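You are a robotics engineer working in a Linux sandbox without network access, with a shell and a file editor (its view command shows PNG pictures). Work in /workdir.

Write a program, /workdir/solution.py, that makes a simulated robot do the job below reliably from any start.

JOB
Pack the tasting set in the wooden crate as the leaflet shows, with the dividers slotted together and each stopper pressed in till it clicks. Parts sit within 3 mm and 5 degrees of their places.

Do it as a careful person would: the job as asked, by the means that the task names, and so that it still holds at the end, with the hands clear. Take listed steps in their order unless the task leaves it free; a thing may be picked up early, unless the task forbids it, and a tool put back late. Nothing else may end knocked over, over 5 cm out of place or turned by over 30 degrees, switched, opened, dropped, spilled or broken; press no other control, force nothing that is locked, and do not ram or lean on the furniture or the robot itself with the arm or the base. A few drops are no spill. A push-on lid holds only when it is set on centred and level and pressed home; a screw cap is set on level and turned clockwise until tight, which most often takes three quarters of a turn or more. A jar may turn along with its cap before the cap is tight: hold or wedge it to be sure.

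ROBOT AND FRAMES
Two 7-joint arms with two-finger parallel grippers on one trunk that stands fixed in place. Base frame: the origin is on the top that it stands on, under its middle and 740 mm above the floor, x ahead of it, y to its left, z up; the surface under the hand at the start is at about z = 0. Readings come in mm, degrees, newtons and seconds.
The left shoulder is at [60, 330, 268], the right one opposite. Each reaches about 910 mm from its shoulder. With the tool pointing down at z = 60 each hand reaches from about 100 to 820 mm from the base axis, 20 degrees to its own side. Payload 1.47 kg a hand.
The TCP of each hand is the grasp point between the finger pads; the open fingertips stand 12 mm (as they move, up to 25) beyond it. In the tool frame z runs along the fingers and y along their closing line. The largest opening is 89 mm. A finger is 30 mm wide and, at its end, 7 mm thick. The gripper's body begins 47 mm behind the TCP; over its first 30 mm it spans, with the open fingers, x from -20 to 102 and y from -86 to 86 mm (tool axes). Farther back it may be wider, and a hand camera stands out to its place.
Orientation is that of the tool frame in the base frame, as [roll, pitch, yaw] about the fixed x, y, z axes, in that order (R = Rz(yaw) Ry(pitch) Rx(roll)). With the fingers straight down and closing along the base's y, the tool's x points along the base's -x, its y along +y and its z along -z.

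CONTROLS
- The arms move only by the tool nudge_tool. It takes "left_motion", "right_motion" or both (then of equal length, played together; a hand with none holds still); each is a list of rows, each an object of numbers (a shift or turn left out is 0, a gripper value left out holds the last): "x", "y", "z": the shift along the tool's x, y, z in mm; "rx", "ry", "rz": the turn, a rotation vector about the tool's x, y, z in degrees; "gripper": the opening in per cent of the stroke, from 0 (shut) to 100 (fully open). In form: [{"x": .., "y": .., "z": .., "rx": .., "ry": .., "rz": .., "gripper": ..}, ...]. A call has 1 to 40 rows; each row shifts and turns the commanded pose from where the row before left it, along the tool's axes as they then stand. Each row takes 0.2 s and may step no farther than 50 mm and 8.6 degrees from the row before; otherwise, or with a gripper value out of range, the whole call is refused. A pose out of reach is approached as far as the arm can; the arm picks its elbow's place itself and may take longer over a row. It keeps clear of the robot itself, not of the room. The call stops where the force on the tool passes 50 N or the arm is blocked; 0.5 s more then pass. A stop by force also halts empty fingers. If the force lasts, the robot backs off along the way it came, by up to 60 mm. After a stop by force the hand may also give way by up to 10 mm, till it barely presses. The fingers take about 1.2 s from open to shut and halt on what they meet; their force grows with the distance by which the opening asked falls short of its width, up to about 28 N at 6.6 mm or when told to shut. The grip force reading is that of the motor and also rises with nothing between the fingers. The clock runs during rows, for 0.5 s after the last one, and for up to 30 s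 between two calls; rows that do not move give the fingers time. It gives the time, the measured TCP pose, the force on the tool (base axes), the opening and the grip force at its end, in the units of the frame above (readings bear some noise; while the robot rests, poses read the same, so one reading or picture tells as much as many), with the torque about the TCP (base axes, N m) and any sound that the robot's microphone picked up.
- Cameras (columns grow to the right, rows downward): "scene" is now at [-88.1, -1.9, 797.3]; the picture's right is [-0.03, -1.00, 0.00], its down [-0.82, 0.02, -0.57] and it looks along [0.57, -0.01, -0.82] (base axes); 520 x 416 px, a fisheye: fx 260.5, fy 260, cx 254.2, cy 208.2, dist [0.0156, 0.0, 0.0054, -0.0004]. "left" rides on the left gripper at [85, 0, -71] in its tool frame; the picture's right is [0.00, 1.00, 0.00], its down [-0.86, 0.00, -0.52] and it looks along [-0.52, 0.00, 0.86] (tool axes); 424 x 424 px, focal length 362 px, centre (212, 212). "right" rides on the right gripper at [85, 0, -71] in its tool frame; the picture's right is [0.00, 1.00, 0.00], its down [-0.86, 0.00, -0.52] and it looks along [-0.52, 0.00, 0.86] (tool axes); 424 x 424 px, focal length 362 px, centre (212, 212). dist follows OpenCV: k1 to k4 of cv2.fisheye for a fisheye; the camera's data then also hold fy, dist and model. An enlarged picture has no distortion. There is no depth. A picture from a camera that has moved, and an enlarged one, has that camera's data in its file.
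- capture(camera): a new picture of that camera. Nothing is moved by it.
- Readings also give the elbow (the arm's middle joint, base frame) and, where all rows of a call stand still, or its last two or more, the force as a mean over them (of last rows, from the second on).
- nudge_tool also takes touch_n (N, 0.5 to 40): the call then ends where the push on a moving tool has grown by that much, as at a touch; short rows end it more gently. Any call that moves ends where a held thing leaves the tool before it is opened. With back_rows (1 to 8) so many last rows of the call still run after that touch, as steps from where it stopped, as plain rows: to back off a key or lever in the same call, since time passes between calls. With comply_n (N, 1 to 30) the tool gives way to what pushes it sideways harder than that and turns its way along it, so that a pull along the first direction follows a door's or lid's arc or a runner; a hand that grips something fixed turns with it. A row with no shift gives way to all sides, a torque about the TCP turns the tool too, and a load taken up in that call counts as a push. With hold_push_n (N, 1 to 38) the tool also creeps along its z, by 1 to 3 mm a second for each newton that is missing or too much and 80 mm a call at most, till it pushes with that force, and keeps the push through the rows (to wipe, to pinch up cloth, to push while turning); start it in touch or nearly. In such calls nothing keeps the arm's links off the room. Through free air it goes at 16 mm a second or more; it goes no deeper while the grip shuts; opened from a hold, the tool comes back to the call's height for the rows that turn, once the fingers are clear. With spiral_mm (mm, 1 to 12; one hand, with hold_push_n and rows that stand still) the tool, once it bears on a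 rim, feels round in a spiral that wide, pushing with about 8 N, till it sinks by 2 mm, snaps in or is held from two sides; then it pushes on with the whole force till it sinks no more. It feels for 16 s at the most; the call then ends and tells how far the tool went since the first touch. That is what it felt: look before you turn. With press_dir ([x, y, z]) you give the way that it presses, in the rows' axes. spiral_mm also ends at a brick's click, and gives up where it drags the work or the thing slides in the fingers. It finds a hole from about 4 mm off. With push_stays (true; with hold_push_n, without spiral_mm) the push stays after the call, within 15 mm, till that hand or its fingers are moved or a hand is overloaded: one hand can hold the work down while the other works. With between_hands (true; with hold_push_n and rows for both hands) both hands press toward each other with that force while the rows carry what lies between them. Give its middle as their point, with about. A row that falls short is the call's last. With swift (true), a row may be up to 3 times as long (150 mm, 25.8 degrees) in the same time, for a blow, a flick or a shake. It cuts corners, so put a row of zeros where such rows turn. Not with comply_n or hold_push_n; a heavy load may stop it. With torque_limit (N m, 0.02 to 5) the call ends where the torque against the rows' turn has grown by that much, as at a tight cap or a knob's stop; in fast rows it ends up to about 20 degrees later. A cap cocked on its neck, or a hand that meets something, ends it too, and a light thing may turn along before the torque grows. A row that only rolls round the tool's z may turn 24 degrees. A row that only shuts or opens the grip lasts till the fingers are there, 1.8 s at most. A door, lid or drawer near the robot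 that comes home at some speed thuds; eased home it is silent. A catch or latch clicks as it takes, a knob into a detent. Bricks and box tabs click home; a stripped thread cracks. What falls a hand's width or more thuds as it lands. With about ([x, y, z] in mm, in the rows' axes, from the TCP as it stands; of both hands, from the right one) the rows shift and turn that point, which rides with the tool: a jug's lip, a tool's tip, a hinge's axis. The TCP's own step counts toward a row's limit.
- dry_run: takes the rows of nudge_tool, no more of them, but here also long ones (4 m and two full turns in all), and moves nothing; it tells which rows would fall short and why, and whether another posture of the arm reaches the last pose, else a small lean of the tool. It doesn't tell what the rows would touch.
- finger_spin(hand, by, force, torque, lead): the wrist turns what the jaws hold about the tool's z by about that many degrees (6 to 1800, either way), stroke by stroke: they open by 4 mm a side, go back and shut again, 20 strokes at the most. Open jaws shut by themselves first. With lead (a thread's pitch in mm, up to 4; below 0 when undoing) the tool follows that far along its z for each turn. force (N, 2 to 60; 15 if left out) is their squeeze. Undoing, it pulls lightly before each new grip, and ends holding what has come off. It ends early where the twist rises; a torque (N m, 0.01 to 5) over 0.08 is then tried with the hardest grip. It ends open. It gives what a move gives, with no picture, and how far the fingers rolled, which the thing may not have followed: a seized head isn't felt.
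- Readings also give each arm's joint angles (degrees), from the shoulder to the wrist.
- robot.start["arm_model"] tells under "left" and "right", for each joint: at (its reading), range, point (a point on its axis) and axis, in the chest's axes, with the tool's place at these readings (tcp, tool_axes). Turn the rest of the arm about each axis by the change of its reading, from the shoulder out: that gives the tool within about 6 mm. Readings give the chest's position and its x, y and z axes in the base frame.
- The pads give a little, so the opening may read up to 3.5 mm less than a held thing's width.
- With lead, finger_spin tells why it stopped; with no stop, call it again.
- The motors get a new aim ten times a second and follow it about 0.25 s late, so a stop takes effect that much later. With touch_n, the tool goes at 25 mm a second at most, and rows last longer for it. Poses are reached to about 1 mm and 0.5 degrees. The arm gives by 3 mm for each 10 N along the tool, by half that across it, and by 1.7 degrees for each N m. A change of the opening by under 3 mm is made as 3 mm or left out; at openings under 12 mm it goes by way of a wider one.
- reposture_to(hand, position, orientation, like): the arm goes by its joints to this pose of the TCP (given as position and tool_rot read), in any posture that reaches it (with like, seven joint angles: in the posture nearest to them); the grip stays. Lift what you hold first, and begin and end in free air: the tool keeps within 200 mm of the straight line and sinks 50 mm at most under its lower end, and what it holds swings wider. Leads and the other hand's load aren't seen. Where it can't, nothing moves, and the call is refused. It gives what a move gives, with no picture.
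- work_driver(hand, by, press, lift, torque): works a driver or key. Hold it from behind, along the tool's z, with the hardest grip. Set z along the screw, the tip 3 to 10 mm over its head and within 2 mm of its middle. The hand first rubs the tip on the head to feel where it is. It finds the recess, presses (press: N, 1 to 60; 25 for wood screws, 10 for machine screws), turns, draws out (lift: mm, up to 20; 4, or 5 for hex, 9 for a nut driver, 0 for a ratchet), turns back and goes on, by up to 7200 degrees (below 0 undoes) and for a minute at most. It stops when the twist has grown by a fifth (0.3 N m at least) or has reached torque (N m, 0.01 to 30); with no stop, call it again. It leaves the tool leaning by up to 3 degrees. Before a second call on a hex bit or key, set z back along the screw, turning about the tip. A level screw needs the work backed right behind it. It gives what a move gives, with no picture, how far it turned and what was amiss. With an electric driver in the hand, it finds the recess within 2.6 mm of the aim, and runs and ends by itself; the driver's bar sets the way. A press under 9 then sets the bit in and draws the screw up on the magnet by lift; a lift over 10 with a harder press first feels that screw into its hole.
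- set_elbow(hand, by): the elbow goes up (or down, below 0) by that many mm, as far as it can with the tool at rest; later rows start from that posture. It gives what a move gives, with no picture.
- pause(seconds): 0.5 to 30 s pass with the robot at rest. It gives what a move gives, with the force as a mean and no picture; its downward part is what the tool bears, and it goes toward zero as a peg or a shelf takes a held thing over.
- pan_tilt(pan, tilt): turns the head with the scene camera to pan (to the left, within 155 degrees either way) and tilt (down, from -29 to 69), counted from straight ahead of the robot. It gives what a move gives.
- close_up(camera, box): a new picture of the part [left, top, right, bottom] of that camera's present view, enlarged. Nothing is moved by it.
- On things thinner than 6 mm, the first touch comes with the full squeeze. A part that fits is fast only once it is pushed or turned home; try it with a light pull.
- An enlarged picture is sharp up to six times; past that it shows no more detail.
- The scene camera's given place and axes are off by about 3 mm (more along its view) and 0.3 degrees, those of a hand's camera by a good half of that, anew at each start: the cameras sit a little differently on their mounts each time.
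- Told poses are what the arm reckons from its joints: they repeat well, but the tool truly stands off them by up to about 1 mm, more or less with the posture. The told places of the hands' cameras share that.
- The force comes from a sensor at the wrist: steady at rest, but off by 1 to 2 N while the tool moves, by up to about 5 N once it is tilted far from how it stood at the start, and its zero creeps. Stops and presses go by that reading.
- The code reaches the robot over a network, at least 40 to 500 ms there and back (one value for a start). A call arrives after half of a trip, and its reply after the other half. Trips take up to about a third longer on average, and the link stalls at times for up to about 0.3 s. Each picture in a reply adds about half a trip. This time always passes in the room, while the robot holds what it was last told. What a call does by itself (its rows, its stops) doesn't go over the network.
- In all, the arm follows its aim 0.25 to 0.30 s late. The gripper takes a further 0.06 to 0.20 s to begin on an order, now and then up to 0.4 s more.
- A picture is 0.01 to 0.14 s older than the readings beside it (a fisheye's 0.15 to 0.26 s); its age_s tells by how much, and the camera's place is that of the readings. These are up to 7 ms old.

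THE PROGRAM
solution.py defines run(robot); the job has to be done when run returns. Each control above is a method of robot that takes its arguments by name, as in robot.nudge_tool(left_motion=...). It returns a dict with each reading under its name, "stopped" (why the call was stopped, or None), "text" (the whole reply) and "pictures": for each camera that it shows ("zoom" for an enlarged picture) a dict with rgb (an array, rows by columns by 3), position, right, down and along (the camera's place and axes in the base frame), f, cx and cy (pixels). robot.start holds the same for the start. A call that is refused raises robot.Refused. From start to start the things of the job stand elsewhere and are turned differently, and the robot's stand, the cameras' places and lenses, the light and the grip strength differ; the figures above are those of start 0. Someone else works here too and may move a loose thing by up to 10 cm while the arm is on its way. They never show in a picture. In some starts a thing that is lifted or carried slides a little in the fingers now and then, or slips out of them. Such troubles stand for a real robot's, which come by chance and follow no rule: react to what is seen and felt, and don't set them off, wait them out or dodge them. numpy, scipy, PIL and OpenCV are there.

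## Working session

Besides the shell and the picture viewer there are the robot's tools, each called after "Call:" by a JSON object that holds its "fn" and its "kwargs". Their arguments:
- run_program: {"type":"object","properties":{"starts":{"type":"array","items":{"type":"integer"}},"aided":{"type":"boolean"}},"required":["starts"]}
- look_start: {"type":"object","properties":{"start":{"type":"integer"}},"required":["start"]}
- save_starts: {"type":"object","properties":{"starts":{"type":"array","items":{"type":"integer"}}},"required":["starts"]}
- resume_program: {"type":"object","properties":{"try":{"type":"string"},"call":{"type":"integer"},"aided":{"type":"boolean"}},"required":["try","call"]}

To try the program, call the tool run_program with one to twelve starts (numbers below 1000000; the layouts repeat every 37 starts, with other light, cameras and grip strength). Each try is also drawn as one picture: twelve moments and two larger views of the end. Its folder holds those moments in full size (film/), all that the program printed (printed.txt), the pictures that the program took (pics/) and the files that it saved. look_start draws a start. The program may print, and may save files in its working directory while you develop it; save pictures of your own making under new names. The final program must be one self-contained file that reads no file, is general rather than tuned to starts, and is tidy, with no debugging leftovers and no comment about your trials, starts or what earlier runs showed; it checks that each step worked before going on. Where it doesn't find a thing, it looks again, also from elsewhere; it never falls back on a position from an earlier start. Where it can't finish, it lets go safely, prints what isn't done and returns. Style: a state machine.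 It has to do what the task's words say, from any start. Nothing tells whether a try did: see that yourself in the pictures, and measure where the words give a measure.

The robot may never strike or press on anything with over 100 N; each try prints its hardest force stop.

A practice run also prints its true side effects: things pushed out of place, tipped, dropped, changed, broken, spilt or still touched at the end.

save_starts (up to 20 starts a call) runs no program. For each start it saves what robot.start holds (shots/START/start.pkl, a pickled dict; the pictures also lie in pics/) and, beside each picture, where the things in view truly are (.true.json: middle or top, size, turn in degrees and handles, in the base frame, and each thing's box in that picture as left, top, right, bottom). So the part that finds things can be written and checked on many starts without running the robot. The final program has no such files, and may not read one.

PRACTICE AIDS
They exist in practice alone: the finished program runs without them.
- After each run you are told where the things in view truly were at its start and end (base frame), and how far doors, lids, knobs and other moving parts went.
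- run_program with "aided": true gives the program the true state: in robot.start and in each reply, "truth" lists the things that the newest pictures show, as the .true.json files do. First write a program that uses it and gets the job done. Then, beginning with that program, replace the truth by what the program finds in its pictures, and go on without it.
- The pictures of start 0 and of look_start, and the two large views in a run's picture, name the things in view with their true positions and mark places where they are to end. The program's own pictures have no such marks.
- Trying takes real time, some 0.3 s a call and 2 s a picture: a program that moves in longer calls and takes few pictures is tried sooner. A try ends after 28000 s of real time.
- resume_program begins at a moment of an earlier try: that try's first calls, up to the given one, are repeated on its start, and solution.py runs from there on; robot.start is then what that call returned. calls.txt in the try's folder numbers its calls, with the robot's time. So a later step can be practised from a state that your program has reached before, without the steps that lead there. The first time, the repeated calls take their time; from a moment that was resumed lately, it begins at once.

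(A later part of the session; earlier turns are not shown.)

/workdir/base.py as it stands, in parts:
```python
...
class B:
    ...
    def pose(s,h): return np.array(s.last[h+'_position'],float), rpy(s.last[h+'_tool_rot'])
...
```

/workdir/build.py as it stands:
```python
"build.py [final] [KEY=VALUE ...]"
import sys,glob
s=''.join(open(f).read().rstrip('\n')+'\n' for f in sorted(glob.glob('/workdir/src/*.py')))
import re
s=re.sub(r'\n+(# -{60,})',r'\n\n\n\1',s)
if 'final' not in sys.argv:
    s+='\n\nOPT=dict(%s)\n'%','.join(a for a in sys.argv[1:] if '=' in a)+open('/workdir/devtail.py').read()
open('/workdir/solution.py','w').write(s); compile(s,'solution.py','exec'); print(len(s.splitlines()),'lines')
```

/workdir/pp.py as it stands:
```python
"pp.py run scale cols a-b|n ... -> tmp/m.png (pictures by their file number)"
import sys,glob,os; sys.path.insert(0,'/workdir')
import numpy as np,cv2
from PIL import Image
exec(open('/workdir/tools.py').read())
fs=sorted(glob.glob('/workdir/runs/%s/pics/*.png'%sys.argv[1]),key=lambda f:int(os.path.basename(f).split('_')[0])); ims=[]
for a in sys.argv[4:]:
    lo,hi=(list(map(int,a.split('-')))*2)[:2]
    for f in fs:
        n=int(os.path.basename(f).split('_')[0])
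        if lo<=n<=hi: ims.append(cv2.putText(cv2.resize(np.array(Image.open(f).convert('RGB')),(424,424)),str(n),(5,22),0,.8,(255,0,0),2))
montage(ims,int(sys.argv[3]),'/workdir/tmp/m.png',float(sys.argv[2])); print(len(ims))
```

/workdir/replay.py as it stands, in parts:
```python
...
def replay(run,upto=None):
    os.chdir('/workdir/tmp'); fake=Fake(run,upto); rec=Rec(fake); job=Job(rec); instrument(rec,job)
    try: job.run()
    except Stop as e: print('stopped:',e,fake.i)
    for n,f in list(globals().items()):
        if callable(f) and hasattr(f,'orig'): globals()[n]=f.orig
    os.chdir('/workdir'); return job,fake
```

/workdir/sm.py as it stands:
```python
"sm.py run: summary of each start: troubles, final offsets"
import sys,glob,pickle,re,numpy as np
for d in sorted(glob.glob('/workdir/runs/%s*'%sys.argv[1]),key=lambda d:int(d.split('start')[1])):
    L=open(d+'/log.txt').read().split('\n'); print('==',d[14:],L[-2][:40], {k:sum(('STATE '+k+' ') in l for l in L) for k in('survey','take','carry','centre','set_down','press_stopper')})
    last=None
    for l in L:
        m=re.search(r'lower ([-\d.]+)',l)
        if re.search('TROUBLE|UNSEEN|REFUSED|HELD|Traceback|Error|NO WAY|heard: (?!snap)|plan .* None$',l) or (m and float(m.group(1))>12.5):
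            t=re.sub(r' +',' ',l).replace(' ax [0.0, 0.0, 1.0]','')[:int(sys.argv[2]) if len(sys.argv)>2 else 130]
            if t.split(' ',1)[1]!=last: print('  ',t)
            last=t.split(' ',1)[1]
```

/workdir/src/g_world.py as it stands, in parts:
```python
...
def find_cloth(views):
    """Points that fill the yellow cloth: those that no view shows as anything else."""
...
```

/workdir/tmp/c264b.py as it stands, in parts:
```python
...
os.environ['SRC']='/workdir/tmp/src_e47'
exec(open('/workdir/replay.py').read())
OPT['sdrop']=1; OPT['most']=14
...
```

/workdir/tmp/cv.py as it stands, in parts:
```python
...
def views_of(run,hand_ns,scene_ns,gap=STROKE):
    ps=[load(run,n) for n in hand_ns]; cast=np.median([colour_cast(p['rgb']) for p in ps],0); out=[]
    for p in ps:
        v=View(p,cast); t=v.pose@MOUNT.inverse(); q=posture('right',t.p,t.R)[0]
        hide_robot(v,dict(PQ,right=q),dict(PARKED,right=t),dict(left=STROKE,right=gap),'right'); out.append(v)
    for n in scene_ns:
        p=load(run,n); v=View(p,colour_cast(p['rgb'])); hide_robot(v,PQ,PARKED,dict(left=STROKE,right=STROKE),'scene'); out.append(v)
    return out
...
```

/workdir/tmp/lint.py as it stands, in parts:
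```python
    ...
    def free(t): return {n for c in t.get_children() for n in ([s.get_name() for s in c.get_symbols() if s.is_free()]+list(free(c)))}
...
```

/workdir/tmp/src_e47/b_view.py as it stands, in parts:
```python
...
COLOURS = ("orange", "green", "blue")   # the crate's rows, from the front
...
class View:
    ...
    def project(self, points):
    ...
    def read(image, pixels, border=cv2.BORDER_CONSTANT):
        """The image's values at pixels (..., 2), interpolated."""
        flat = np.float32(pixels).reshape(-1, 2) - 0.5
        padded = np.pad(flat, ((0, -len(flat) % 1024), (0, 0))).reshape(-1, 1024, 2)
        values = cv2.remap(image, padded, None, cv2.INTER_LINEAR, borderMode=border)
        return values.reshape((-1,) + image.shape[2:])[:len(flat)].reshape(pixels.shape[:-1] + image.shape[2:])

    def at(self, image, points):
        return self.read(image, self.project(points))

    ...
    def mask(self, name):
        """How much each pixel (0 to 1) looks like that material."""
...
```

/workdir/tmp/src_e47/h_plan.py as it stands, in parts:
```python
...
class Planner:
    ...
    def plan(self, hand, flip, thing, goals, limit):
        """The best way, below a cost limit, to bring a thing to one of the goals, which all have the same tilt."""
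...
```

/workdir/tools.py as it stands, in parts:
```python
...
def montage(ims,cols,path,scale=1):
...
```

```bash
cd /workdir && sed -n 288,605p src/j_job.py
```

```text
            if value < SEEN_FIT or dist(seen.p, thing.p) > 3:
                self.planner.failed[self.hand].append(self.plan.pick.pose)
                raise Trouble(f"the {thing} isn't seen where it was")
            seen = thing
        self.check_free(view, thing.p, seen)
        return seen

    def sight_grasp(self, view):
        """Feel that the thing is still held, and see whether a solid has slid down between the pads."""
        tool, thing = self.arms.tool(self.hand), self.grasp.thing
        if abs(self.arms.gap(self.hand) - self.grasp.width) > min(5, 0.6 * self.grasp.width):
            raise Trouble(f"the {thing} is no longer held as it was")
        if isinstance(thing, Solid):
            solid, closing = thing.moved(tool), tool.R[:, 1]
            views = [self.eyes.look(self.hand, solid.p, 28)] if solid.shape is STOPPER else [view]
            unmoved = fit_solid(views, solid, 0.6 * tool.R.T, rad(1) * closing)[1]
            slid, value = fit_solid(views, solid, 5 * unit(closing[2] * closing - Z), [], (4.0, 2.0, 0.7))
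            if dist(slid.p, solid.p) > 3 and value > max(unmoved + 0.12, GOOD_FIT):
                self.grasp = replace(self.grasp, thing=slid.moved(tool.inverse()))

    def crate_views(self, views):
        """The views, without what lies over the crate."""
        things = self.world.contents() + ([self.grasp.thing.moved(self.arms.tool(self.hand))] if self.grasp else [])
        views = [copy(view) for view in views]
        for view in views:
            view.free = view.free.copy()
            for thing in things:
                skin = thing.skin()
                view.hide(skin[skin[:, 2] > RIM - 5])
        return views

    def sight_crate(self, view):
        """Fit the crate anew; tells whether it is where it was. If it seems not, the arm makes way for a look."""
        world, edges = self.world, grid_edges(self.world.seated)
        near, scene = self.crate_views([view, self.eyes.look("scene", world.crate.p, 250)])
        clearest = scene if scene.sees(world.crate.out(edges[:, :3])).mean() > 0.15 else near
        crate, value = fit_crate([clearest], world.crate, edges=edges)
        if value < CRATE_FIT or dist(crate.p, world.crate.p) > 4:
            if self.crate_doubted:      # a clear look has only just confirmed it
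                self.crate_doubted = False
                return True
            self.park(RIM + 2 * BOTTLE.half)
            crate, value = find_crate([self.eyes.look("scene", world.crate.p, 300)])
            if value < CRATE_FIT:
                raise Trouble("the crate can't be seen")
            self.crate_doubted, world.crate = dist(crate.p, world.crate.p) < 3, crate
            return False
        if near.sees(crate.out(edges[:, :3])).mean() > 0.2:
            seen = fit_crate([near], crate, (3, 1.5, 0.8), edges)[0]
            if self.grasp and isinstance(self.grasp.thing, Divider):       # it hides much
                crate = crate.towards(seen, 0.25)
            else:
                seen = refine_crate(near, seen, grid_edges(DIVIDER_SEATS[:2]))     # the short dividers have more play
                crate, view.pose = seen.at_height(MAT_TOP), view.pose.shifted((MAT_TOP - seen.p[2]) * Z)
        self.crate_doubted, world.crate = False, crate
        return True

    def sight_packed(self, views, place):
        """The solid in a place of the crate, in the crate's frame, if it shows. A stopper tells where its bottle is."""
        world = self.world
        solid = world.packed.get(place, place).moved(world.crate)
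        shown = stopper_on(solid, place in world.pressed) if place in world.corked else solid
        seen, value = fit_solid(views, shown, 3 * np.eye(3)[:2], [], (0.8, 0.7), RIM, samples=250)
        if value > SEEN_FIT and dist(world.crate.into(seen.p)[:2], place.p[:2]) < CELL_PLAY:
            return replace(solid, p=solid.p + seen.p - shown.p).moved(world.crate.inverse())
        return None

    def measure(self, view, place):
        if self.grasp:
            view.hide(self.grasp.thing.moved(self.arms.tool(self.hand)).skin())
        self.world.packed[place] = self.sight_packed([view], place) or self.world.packed[place]

    def inspect(self, place):
        """Measure a solid in the crate from the hand that stands over it."""
        view = self.eyes.look(self.hand)
        self.sight_crate(view)
        self.measure(view, place)

    def is_centred(self, place, within=CENTRED):
        return dist(self.world.packed[place].p, place.p) < within or self.tries["centre", place] > 3

    # ------------------------------------------------------------ states: taking stock

    def begin(self):
        for hand in SIDE:
            self.hand = hand
            self.park(275.0)
        self.hand = None
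        return self.survey

    def survey(self):
        """Find the crate and what stands around it with the scene camera."""
        world, eyes = self.world, self.eyes
        self.use(None)
        for pan, tilt in HEAD_POSES:
            eyes.turn_head(pan, tilt)
            scene = eyes.calibrate([eyes.shoot("scene", np.array([320.0, y, 0]), 350) for y in (230, -240)])
            (world.crate, crate_fit), (world.mat, mat_fit) = find_crate(scene), find_mat(scene)
            if crate_fit > CRATE_FIT and mat_fit > 0.1:
                break
        else:
            raise Trouble("the crate can't be found")
        world.leaflet = find_leaflet(scene, world.mat)[0]
        self.use("right")
        views = eyes.calibrate(self.shots_from(TOURS[0]))
        world.mat = fit_mat(views, world.mat)[0]
        world.crate = fit_crate(self.crate_views(views), world.crate, (5, 2.5, 0.8), grid_edges(world.seated))[0]
        if eyes.correction is None:
            eyes.correction = register(scene, world.crate, world.mat)
            for view in scene:
                view.pose = eyes.correction @ view.pose
        self.views = views + scene
        world.leaflet, world.stand = find_leaflet(self.views, world.mat)[0], find_stand(self.views, world.mat)[0]
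        cloth = find_cloth(self.views)
        world.cloth = cKDTree(cloth) if len(cloth) else None
        return self.take_stock

    def take_stock(self):
        """Find the bottles, stoppers and glasses; look closer at doubtful ones, and from elsewhere for missing ones."""
        world, views, inspected = self.world, self.views, []
        for place in world.places_for(Solid(STOPPER, "brown", Z, Z)):      # a stopper may have slipped into a bottle
            _, value = fit_solid(views, stopper_on(world.packed[place].moved(world.crate)), np.eye(3)[:2], [])
            if value > GOOD_FIT and self.tries["press", place] < 2:
                world.corked.add(place)
        known = [solid for solid in world.loose if solid.fit > GOOD_FIT]
        fits = [track(views, solid, world.ground) for solid in known]
        sure = [seen for solid, (seen, value) in zip(known, fits) if value > GOOD_FIT and dist(seen.p, solid.p) < 2]
        self.identify(views, sure)
        for place in BOTTLE_PLACES + GLASS_PLACES:      # and another thing into its cell
            if place not in world.packed and (place.shape, place.colour) in world.unseen() and not world.free_seats():
                seen = self.sight_packed(views, place)
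                if seen and all(dist(solid.p, world.crate.out(seen.p)) > 20 for solid in world.loose):
                    world.packed[place] = seen
        if world.unseen():
            views += [self.eyes.develop(shot) for shot in self.shots_from(TOURS[1])]
            self.identify(views, sure)
        for _ in range(2):
            doubtful = [solid for solid in world.loose if solid not in sure
                        and (solid.shape is STOPPER or solid.fit < GOOD_FIT)
                        and all(dist(solid.p, other.p) > 20 for other in inspected)]
            if doubtful:
                for solid in sorted(doubtful, key=lambda solid: solid.p[1]):
                    views += self.close_views(solid)
                inspected += doubtful
                doubtful += [solid for solid in world.loose for other in doubtful      # and their look-alikes
                             if solid.colour == other.colour and solid.shape is not other.shape]
                self.identify(views, [solid for solid in world.loose if solid not in doubtful])
        for shape, colour in world.unseen():
            if shape is GLASS and not world.free_seats():
                self.search_cells(views, colour)
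        for solid in list(world.loose):
            for place in world.places_for(solid):
                if solid.tilt < rad(10) and dist(world.crate.into(solid.p), place.p) < CELL_PLAY:
                    world.loose.remove(solid)
                    world.packed[place] = replace(place, p=np.append(world.crate.into(solid.p)[:2], place.p[2]))
        self.reviewed = False
        return self.find_rack if world.free_seats() else self.choose

    def find_rack(self):
        """Find the dividers in the rack. One that is missing there may have slipped into its seat."""
        world = self.world
        self.use("left")
        x, y, _ = world.mat.out(RACK_AT)
        views = [self.eyes.look("scene", np.array([x, y, 30]), 220)]
        poses = camera_pose(x, y - 125, 275, 90, 62), camera_pose(x - 110, y, 300, 10, 66)
        views += self.eyes.calibrate(self.shots_from(poses))
        world.rack = find_rails(views, world.mat)
        world.dividers = find_dividers(views, world.rack, [seat.length for seat in world.free_seats()])
        if not world.missing_lengths():
            return self.choose
        self.park()
        view = self.eyes.look("scene", world.crate.p, 220)
        for seat in world.free_seats():
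            if shows_seated(view, seat.moved(world.crate)) and self.tries["tamp", seat] < 3:
                self.place = seat
                return self.tamp_divider
        return self.find_fallen

    def find_fallen(self):
        """Look for a divider that has left the rack: where one was last lost or seen, and from rack to crate."""
        world, length, searched, fits = self.world, self.world.missing_lengths()[0], [], []
        carry_way = [world.rack.towards(world.crate, part) for part in (0, 0.5, 1)]
        for pose in [stray.pose for stray in self.strays[:-4:-1]] + carry_way:
            point = np.append(pose.p[:2], 30)
            if all(dist(point, other) > 60 for other in searched) and all(value < 2 * FALLEN_FIT for _, value in fits):
                views = world.hide_known_edges([self.eyes.look("scene", point, 220), *self.views_around(point, 190, 3)])
                fits.append(search_fallen(views, Divider(length, pose), world.support_distance, self.troubles))
                searched.append(point)
        divider, value = max(fits, key=lambda fit: fit[1])
        if value < max(1, 1.75 - 0.25 * self.tries["search"]) * FALLEN_FIT:     # a doubtful one only after more looks
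            self.tries["search"] += 1
            raise Trouble("a divider can't be found")
        world.dividers.append(divider)
        if value > 2 * FALLEN_FIT:
            self.strays.append(divider)
        return self.choose

    # ------------------------------------------------------------ states: choosing

    def goal(self, place, thing):
        """Where the held thing is brought for a place, and how far it then still goes down."""
        crate = self.world.crate
        if isinstance(thing, Divider):
            return replace(place, pose=crate @ place.pose.shifted(48 * Z)), 48.0
        sink = 10.0 if thing.shape is STOPPER else 1.0
        bottle = place if self.tries["seat", place] % 3 == 1 else self.world.packed.get(place)
        goal = (stopper_on(bottle) if thing.shape is STOPPER else place).moved(crate)
        return replace(goal, p=goal.p + sink * Z), sink

    def divider_rank(self, divider, seat):
        """Fallen dividers come first, then those with few neighbours, then those near the left arm."""
        neighbours = sum(dist(divider.p, other.p) < 1.3 * RACK_PITCH for other in self.world.dividers)
        reaches = (dist(p, shoulder("left")) for p in (divider.p, self.world.crate.out(seat.p)))
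        return not divider.fallen, neighbours, *reaches

    def solid_rank(self, solid):
        """Solids on the crate come first, then those that stand, then those near the crate."""
        return solid.p[2] < RIM, solid.tilt > rad(10), dist(solid.p, self.world.crate.p)

    def hopeful_places(self, solid):
        return [place for place in self.world.places_for(solid) if self.tries["take", place, solid.shape] < MOST_TRIES]

    def choose(self):
        """Plan the leaflet's next step."""
        world = self.world
        if seats := world.free_seats():
            options = [(divider, seat) for divider, seat in product(world.dividers, seats)
                       if divider.length == seat.length == seats[0].length]
            return self.plan_for(sorted(options, key=lambda option: self.divider_rank(*option)))
        for place in world.packed:
            if place in world.corked - world.pressed and self.tries["press", place] < 8:
                self.place = place
                return self.press_stopper
            if not self.is_centred(place):
                self.place = place
                return self.centre
        for shape in (BOTTLE, STOPPER, GLASS):
            solids = sorted((solid for solid in world.loose if solid.shape is shape), key=self.solid_rank)
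            if options := [(solid, place) for solid in solids for place in self.hopeful_places(solid)[:1]]:
                return self.plan_for(options)
        return None if self.reviewed else self.review

    def plan_for(self, options):
        """Take the first of these things that can be brought to its place, or nearer; else clear the way to one."""
        for thing, place in options:
            goal = self.goal(place, thing)[0]
            plan = self.planner.best_plan(thing, [(0, [goal])] + self.planner.resting_goals(thing))
            if plan is None and isinstance(thing, Divider) and thing.fallen:
                plan = self.planner.rescue_plan(thing, goal)
            if plan:
                self.plan, self.place = plan, place if plan.put.target is goal else None
                self.tries["take", place, getattr(thing, "shape", None)] += 1
                return self.take
        for thing, place in options:
            if self.tries["drag", place] < 3:
                self.plan, self.place = self.planner.shift_plan(thing, self.goal(place, thing)[0]), None
                if self.plan:
                    self.tries["drag", place] += 1
                    return self.take
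        for thing, place in options:
            for other in sorted(self.world.loose, key=lambda other: dist(other.p, thing.p))[1:4]:
                if dist(other.p, thing.p) < 170 and self.tries["clear", thing] < 3:
                    if plan := self.planner.best_plan(other, self.planner.resting_goals(other, thing)):
                        self.plan, self.place = plan, None
                        self.tries["clear", thing] += 1
                        return self.take
        for thing, place in options:
            self.tries["take", place, getattr(thing, "shape", None)] += MOST_TRIES // 3
        self.planner.failed = {hand: [] for hand in SIDE}
        raise Trouble("nothing of this step can be reached")

    # ------------------------------------------------------------ states: moving a thing

    def take(self):
        plan, world = self.plan, self.world
        self.use(plan.hand)
        if not self.approach(plan.pick, plan.grasp.opening):
            return self.choose
        things = world.dividers if isinstance(plan.pick.target, Divider) else world.loose
        index = things.index(plan.pick.target)
        things[index] = thing = self.find_again(plan.pick.target)
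        pick = plan.pick = self.planner.station(self.hand, [thing], plan.grasp, thing, 0.0, slanted=True)
        if pick is None:
            return self.choose
        if not self.is_at(pick.above):
            return self.take
        del things[index]
        if plan.grasp.width == 0:
            return self.push
        self.seize(pick, plan.grasp)
        if isinstance(thing, Divider):
            self.exit = pick.pose.shifted(BACK_OFF * Z)
        if plan.dragged:
            return self.drag
        self.back_off()
        self.sight_grasp(self.eyes.look(self.hand))
        return self.hand_over if plan.handed else self.carry

    def seize(self, pick, grasp):
        """Go in and shut the fingers. For the edges of a divider, the fingertips go on down to what it lies on."""
        arms, thing = self.arms, pick.target
        if self.go_in(pick, pick.pose, 2.5 if grasp.edgewise else 5.0):
            arms.shift(self.hand, [6 * unit(pick.way)])
            if dist(arms.tool(self.hand).p, pick.pose.p) > 4:
                self.planner.failed[self.hand].append(pick.pose)
                raise Trouble(f"the fingers met something on their way to the {thing}")
        if grasp.edgewise:
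            self.feel_along(pick.pose.R[:, 2], 6.0, 2.5)
        arms.grip(self.hand, 0)
        gap = arms.gap(self.hand)
        if gap < 1 or abs(gap - grasp.width + 0.7) > (6.0 if grasp.edgewise or self.waiting else 2.5):
            arms.grip(self.hand, grasp.opening)
            self.planner.failed[self.hand].append(pick.pose)
            raise Trouble(f"the fingers didn't get hold of the {thing}")
        aside = (arms.tool(self.hand).into(thing.p) - grasp.thing.p) * [1, 0, 1]
        self.grasp = replace(grasp, thing=grasp.thing.moved(Pose(aside, np.eye(3))),
                             width=grasp.width if self.waiting else gap)
```

```bash
cd /workdir && cat > tmp/cv2_.py <<'EOF'
exec(open('/workdir/tmp/cv.py').read().split("if __name__")[0])
V=views_of('051_start270',[429,433,438,443,449,455],[422,423])
P=np.array([[x,y,z] for x in (336,354,372) for y in (-478,-460,-442) for z in (9,27)],float)
np.set_printoptions(linewidth=200,precision=1,suppress=True)
for i,view in enumerate(V):
    cloth = cv2.morphologyEx(view.mask("yellow"), cv2.MORPH_CLOSE, np.ones((9, 9)))
    glass = sum(view.mask(name) for name in COLOURS)
    print(i,'y',view.at(cloth*view.free,P)); print(i,'o',view.at((1 - cloth - glass).clip(0) * view.free, P))
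ims=[]
for v in V:
    cloth = cv2.morphologyEx(v.mask("yellow"), cv2.MORPH_CLOSE, np.ones((9, 9)))
    glass = sum(v.mask(name) for name in COLOURS)
    im=v.rgb.copy(); o=(1-cloth-glass).clip(0)*v.free
    im=(im*(0.4+0.6*v.free[...,None])).astype(np.uint8)
    for p in v.project(P): cv2.circle(im,tuple(np.int32(p)),1,(255,0,0),-1)
    ims.append(cv2.resize(im,(480,480)))
montage(ims,4,'/workdir/tmp/m.png')
EOF
python3 tmp/cv2_.py
```

```text
0 y [1.  1.  1.  1.  1.  1.  1.  1.  1.  1.  1.  0.  1.  1.  1.  1.  0.9 0. ]
0 o [0.  0.  0.  0.  0.  0.  0.  0.  0.  0.  0.  0.7 0.  0.  0.  0.  0.1 0. ]
1 y [0.9 1.  1.  1.  1.  1.  0.3 0.9 0.  0.7 0.  0.  0.  0.  0.  0.  0.  0. ]
1 o [0.1 0.  0.  0.  0.  0.  0.7 0.  0.  0.3 0.  0.9 0.  0.  0.  0.  0.  0. ]
2 y [0. 0. 0. 0. 0. 0. 0. 0. 0. 0. 0. 0. 0. 0. 0. 0. 0. 0.]
2 o [0. 0. 0. 0. 0. 0. 0. 0. 0. 0. 0. 0. 0. 0. 0. 0. 0. 0.]
3 y [0. 0. 0. 0. 0. 0. 0. 0. 0. 0. 0. 0. 0. 0. 0. 0. 0. 0.]
3 o [0. 0. 0. 0. 0. 0. 0. 0. 0. 0. 0. 0. 0. 0. 0. 0. 0. 0.]
4 y [0. 0. 0. 0. 0. 0. 0. 0. 0. 0. 0. 0. 0. 0. 0. 0. 0. 0.]
4 o [0. 0. 0. 0. 0. 0. 0. 0. 0. 0. 0. 0. 0. 0. 0. 0. 0. 0.]
5 y [1.  1.  1.  1.  1.  1.  1.  1.  1.  1.  0.  0.3 0.  0.  0.  0.  0.  0. ]
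5 o [0.  0.  0.  0.  0.  0.  0.  0.  0.  0.  1.  0.7 0.5 0.4 0.  0.  0.  0. ]
6 y [0. 0. 0. 0. 0. 0. 0. 0. 0. 0. 0. 0. 0. 0. 0. 0. 0. 0.]
6 o [0. 0. 0. 0. 0. 0. 0. 0. 0. 0. 0. 0. 0. 0. 0. 0. 0. 0.]
7 y [0.  0.  0.  0.  0.  0.  0.  0.  0.  0.  0.5 0.  0.  0.  0.  0.  0.  0. ]
7 o [1.  1.  1.  1.  1.  1.  1.  1.  1.  1.  0.5 1.  1.  1.  0.5 1.  0.  0. ]
```

View /workdir/tmp/m.png

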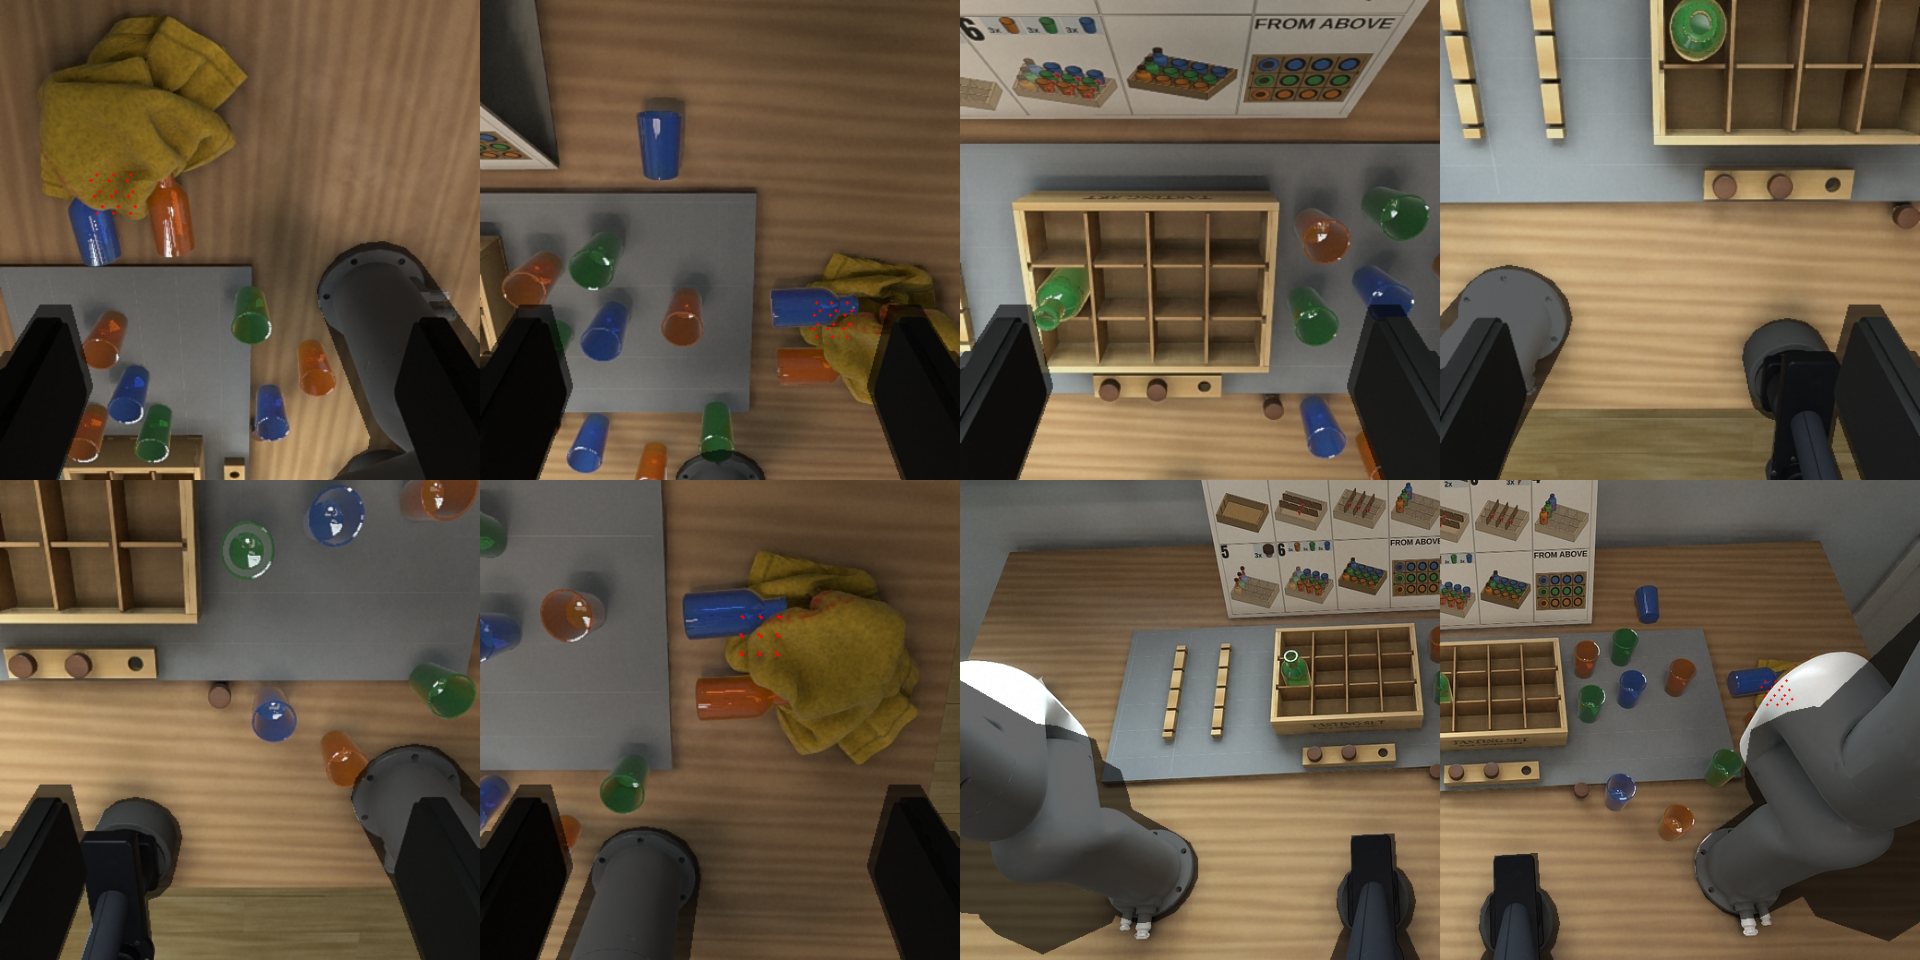

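```bash
cd /workdir && cat replay.py && python3 sm.py 045_start233 200 | head -80
```

```text
"replay(run, upto): runs the present src against a recorded try; stops (raising Stop) at call number upto or where the calls diverge"
import sys,os,glob,pickle; sys.path.insert(0,'/workdir')
exec(open('/workdir/dev.py').read())
OPT=dict(replay=1,most=10); exec(open('/workdir/devtail.py').read())
class Stop(BaseException): pass
class Fake:
    class Refused(Exception): pass
    def __init__(s,run,upto=None):
        s.dir='/workdir/runs/'+run if os.path.isdir('/workdir/runs/'+run) else glob.glob('/workdir/runs/%s*'%run)[0]; s.start,s.calls=pickle.load(open(s.dir+'/calls.pkl','rb')); s.i=0; s.upto=upto
        s.files=sorted((f for f in glob.glob(s.dir+'/pics/*.png') if not os.path.basename(f).startswith('000')),key=lambda f:int(os.path.basename(f).split('_')[0]))
        s.pic={}; k=0
        for i,(n,kw,r) in enumerate(s.calls):
            if isinstance(r,dict) and r.get('pictures'):
                for c in r['pictures']:
                    if k<len(s.files): s.pic[i,c]=s.files[k]
                    k+=1
    def reply(s,i):
        r=dict(s.calls[i][2])
        if r.get('pictures'): r['pictures']={c:dict(v,rgb=np.array(Image.open(s.pic[i,c]).convert('RGB'))) for c,v in r['pictures'].items()}
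        return r
    def __getattr__(s,name):
        def call(**kw):
            if s.i==s.upto or s.i>=len(s.calls): raise Stop('end')
            n,k,r=s.calls[s.i]
            if n!=name: raise Stop('diverged at %d: %s was %s'%(s.i,name,n))
            s.i+=1
            if isinstance(r,str): raise s.Refused(r)
            return s.reply(s.i-1)
        return call
def replay(run,upto=None):
    os.chdir('/workdir/tmp'); fake=Fake(run,upto); rec=Rec(fake); job=Job(rec); instrument(rec,job)
    try: job.run()
    except Stop as e: print('stopped:',e,fake.i)
    for n,f in list(globals().items()):
        if callable(f) and hasattr(f,'orig'): globals()[n]=f.orig
    os.chdir('/workdir'); return job,fake
== 045_start233 1385/2133   REPOSTURE right {'survey': 5, 'take': 33, 'carry': 27, 'centre': 0, 'set_down': 6, 'press_stopper': 3}
   318/523 HELD short divider [365.3 -27.1 132.4] yaw -179.7 changed 0.7 err [-0.7 -0.1 5.9] tilt 0 gap 2.9
   378/623 TROUBLE take the fingers met something on their way to the blue bottle
   441/736 NO WAY [ 352.4 -431. 102.2]
   449/752 plan blue bottle [ 374.9 -442.6 23.4] ax [0.09, -0.99, 0.04] None
   457/771 TROUBLE take the orange bottle isn't seen where it was
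   514/871 plan blue bottle [ 375.2 -442.5 23.4] ax [0.1, -0.99, 0.04] None
   688/1158 ['heard: thud']
   688/1158 TROUBLE carry stopped in row 5 (right hand): the held thing left the tool; the commanded pose is now the measured one
   1127/1754 TROUBLE take stopped in row 5 (right hand): the held thing left the tool; the commanded pose is now the measured one
```

```bash
cd /workdir && sed -n 1,400p runs/051_start271/calls.txt | cut -c1-170 | awk 'NR>=40 && NR<=190'; ls runs/051_start271/pics | grep png | head -120 | tr '\n' ' '
```

```text
40 75.1 s pause
41 75.2 s capture
42 75.2 s dry_run
43 79.6 s nudge_tool
44 80.9 s set_elbow
45 81.9 s nudge_tool
46 82.9 s pause
47 83.0 s capture
48 100.2 s dry_run
49 104.4 s nudge_tool
50 105.4 s nudge_tool
51 106.3 s nudge_tool
52 107.4 s pause
53 107.4 s close_up
54 107.6 s dry_run
55 112.8 s nudge_tool
56 113.7 s nudge_tool
57 114.7 s nudge_tool
58 115.7 s pause
59 115.8 s close_up
60 115.9 s dry_run
61 123.1 s nudge_tool
62 124.1 s nudge_tool
63 125.1 s pause
64 125.2 s close_up
65 125.3 s dry_run
66 127.2 s nudge_tool
67 128.2 s nudge_tool
68 129.2 s nudge_tool
69 130.3 s pause
70 130.3 s close_up
71 130.4 s dry_run
72 137.6 s nudge_tool
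73 138.6 s nudge_tool
74 139.6 s pause
75 139.7 s close_up
76 139.8 s dry_run
77 146.4 s nudge_tool
78 147.4 s nudge_tool
79 148.3 s nudge_tool
80 149.4 s pause
81 149.4 s close_up
82 149.5 s dry_run
83 151.3 s nudge_tool
84 152.3 s nudge_tool
85 153.3 s nudge_tool
86 154.3 s pause
87 154.4 s close_up
88 154.5 s dry_run
89 160.1 s nudge_tool
90 161.1 s pause
91 161.4 s close_up
92 161.6 s dry_run
93 168.5 s nudge_tool
94 169.6 s pause
95 169.6 s close_up
96 178.7 s dry_run
97 187.2 s nudge_tool
98 188.2 s nudge_tool
99 189.3 s pause
100 191.3 s reposture_to
101 191.3 s close_up
102 191.4 s dry_run
103 200.0 s nudge_tool
104 202.8 s nudge_tool
105 203.8 s nudge_tool
106 204.8 s pause
107 204.9 s capture
108 205.0 s dry_run
109 213.6 s nudge_tool
110 219.9 s nudge_tool
111 221.4 s set_elbow
112 222.5 s pause
113 222.6 s capture
114 223.6 s dry_run
115 228.5 s nudge_tool
116 229.5 s nudge_tool
117 230.6 s pause
118 230.6 s dry_run
119 230.7 s capture
120 230.8 s close_up
121 231.8 s nudge_tool
122 235.4 s nudge_tool
123 236.4 s nudge_tool
124 238.2 s nudge_tool
125 239.8 s nudge_tool
126 240.7 s nudge_tool
127 241.8 s pause
128 241.8 s capture
129 241.9 s dry_run
130 247.1 s nudge_tool
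131 248.1 s nudge_tool
132 249.1 s pause
133 249.2 s dry_run
134 249.2 s capture
135 249.3 s close_up
136 252.8 s nudge_tool
137 253.8 s nudge_tool
138 260.2 s nudge_tool
139 261.3 s pause
140 262.8 s nudge_tool
141 265.0 s nudge_tool
142 266.0 s nudge_tool
143 266.9 s nudge_tool
144 268.0 s pause
145 268.1 s dry_run
146 271.3 s nudge_tool
147 272.3 s pause
148 273.9 s nudge_tool
149 277.2 s nudge_tool
150 279.2 s nudge_tool
151 280.2 s pause
152 281.8 s nudge_tool
153 282.8 s nudge_tool
154 283.8 s pause
155 283.9 s dry_run
156 287.5 s nudge_tool
157 288.4 s nudge_tool
158 289.4 s nudge_tool
159 290.5 s pause
160 290.5 s dry_run
161 290.6 s capture
162 290.7 s close_up
163 291.8 s nudge_tool
164 295.3 s nudge_tool
165 296.3 s nudge_tool
166 297.3 s nudge_tool
167 299.0 s nudge_tool
168 300.8 s nudge_tool
169 301.8 s pause
170 302.8 s nudge_tool
171 303.9 s pause
172 303.9 s dry_run
173 309.3 s nudge_tool
174 310.3 s nudge_tool
175 311.3 s pause
176 312.7 s reposture_to
177 312.8 s close_up
178 312.8 s close_up
179 315.2 s dry_run
180 323.8 s nudge_tool
181 325.0 s set_elbow
182 326.1 s pause
183 326.1 s capture
184 326.2 s dry_run
185 330.6 s nudge_tool
186 331.5 s nudge_tool
187 332.6 s pause
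188 332.6 s capture
189 332.8 s dry_run
190 337.5 s nudge_tool
000_left.png 000_right.png 000_scene.png 019_scene.png 020_zoom.png 021_zoom.png 028_right.png 034_right.png 039_right.png 044_right.png 051_right.png 058_right.png 066_zoom.png 073_zoom.png 079_zoom.png 086_zoom.png 092_zoom.png 099_zoom.png 1001_right.png 1006_right.png 1012_right.png 1018_zoom.png 1023_zoom.png 1028_zoom.png 1034_zoom.png 1041_left.png 1047_left.png 1053_left.png 1054_zoom.png 106_zoom.png 1070_zoom.png 1071_zoom.png 1077_right.png 1081_right.png 1087_right.png 1093_right.png 1098_right.png 1103_right.png 1108_zoom.png 110_zoom.png 1113_zoom.png 1119_zoom.png 1125_zoom.png 1131_left.png 1139_left.png 1147_zoom.png 1148_zoom.png 1154_right.png 115_zoom.png 1160_right.png 1165_right.png 1170_right.png 1176_right.png 1182_right.png 1187_zoom.png 1191_zoom.png 1195_zoom.png 1202_zoom.png 1209_left.png 1215_left.png 1221_left.png 1222_zoom.png 1236_zoom.png 1237_zoom.png 123_zoom.png 1244_right.png 1248_right.png 1253_right.png 1258_right.png 1265_right.png 1272_right.png 1277_zoom.png 1282_zoom.png 1286_zoom.png 1292_zoom.png 1298_left.png 1305_left.png 130_left.png 1312_left.png 1313_zoom.png 1329_zoom.png 1330_zoom.png 1335_right.png 1340_right.png 1344_right.png 1349_right.png 1356_right.png 1363_right.png 1369_zoom.png 1374_zoom.png 1379_zoom.png 137_left.png 1385_zoom.png 1391_left.png 1398_left.png 1403_left.png 1404_zoom.png 1417_zoom.png 1418_zoom.png 1424_right.png 1430_right.png 1436_right.png 1441_right.png 1447_right.png 144_left.png 1453_right.png 1459_zoom.png 145_zoom.png 1463_zoom.png 1468_zoom.png 1474_zoom.png 1480_left.png 1487_left.png 1494_left.png 1495_zoom.png 1509_zoom.png 1510_zoom.png 1515_right.png 1520_right.png 1525_right.png 
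```

```bash
cd /workdir && cat > tmp/r233.py <<'EOF'
exec(open('/workdir/replay.py').read())
job,fake=replay('045_start233',378)
import pickle
W=job.world
print([ (str(s),s.p.round(1),s.axis.round(2)) for s in W.loose])
print('plan',job.plan.grasp.thing.p,job.plan.grasp.thing.axis,job.plan.pick.pose.p,job.plan.grasp.opening)
def show(C):
    for z in (9,21,33,45,57):
        print('z',z)
        for y in np.arange(-760,-150,6.0):
            if -500<y<-410: print('%5d '%y+''.join('#' if (np.abs(C-[x,y,z]).max(1)<1).any() else '.' for x in np.arange(252,432,6.0)))
show(W.cloth.data)
print(len(job.views))
C=find_cloth(job.views[:6]); show(C); print(C.min(0),C.max(0))
EOF
(python3 tmp/r233.py > tmp/r233.out 2>&1 &); python3 build.py most=4 && python3 pp.py 051_start271 1.3 4 200-300
```

```text
3019 lines
16
```

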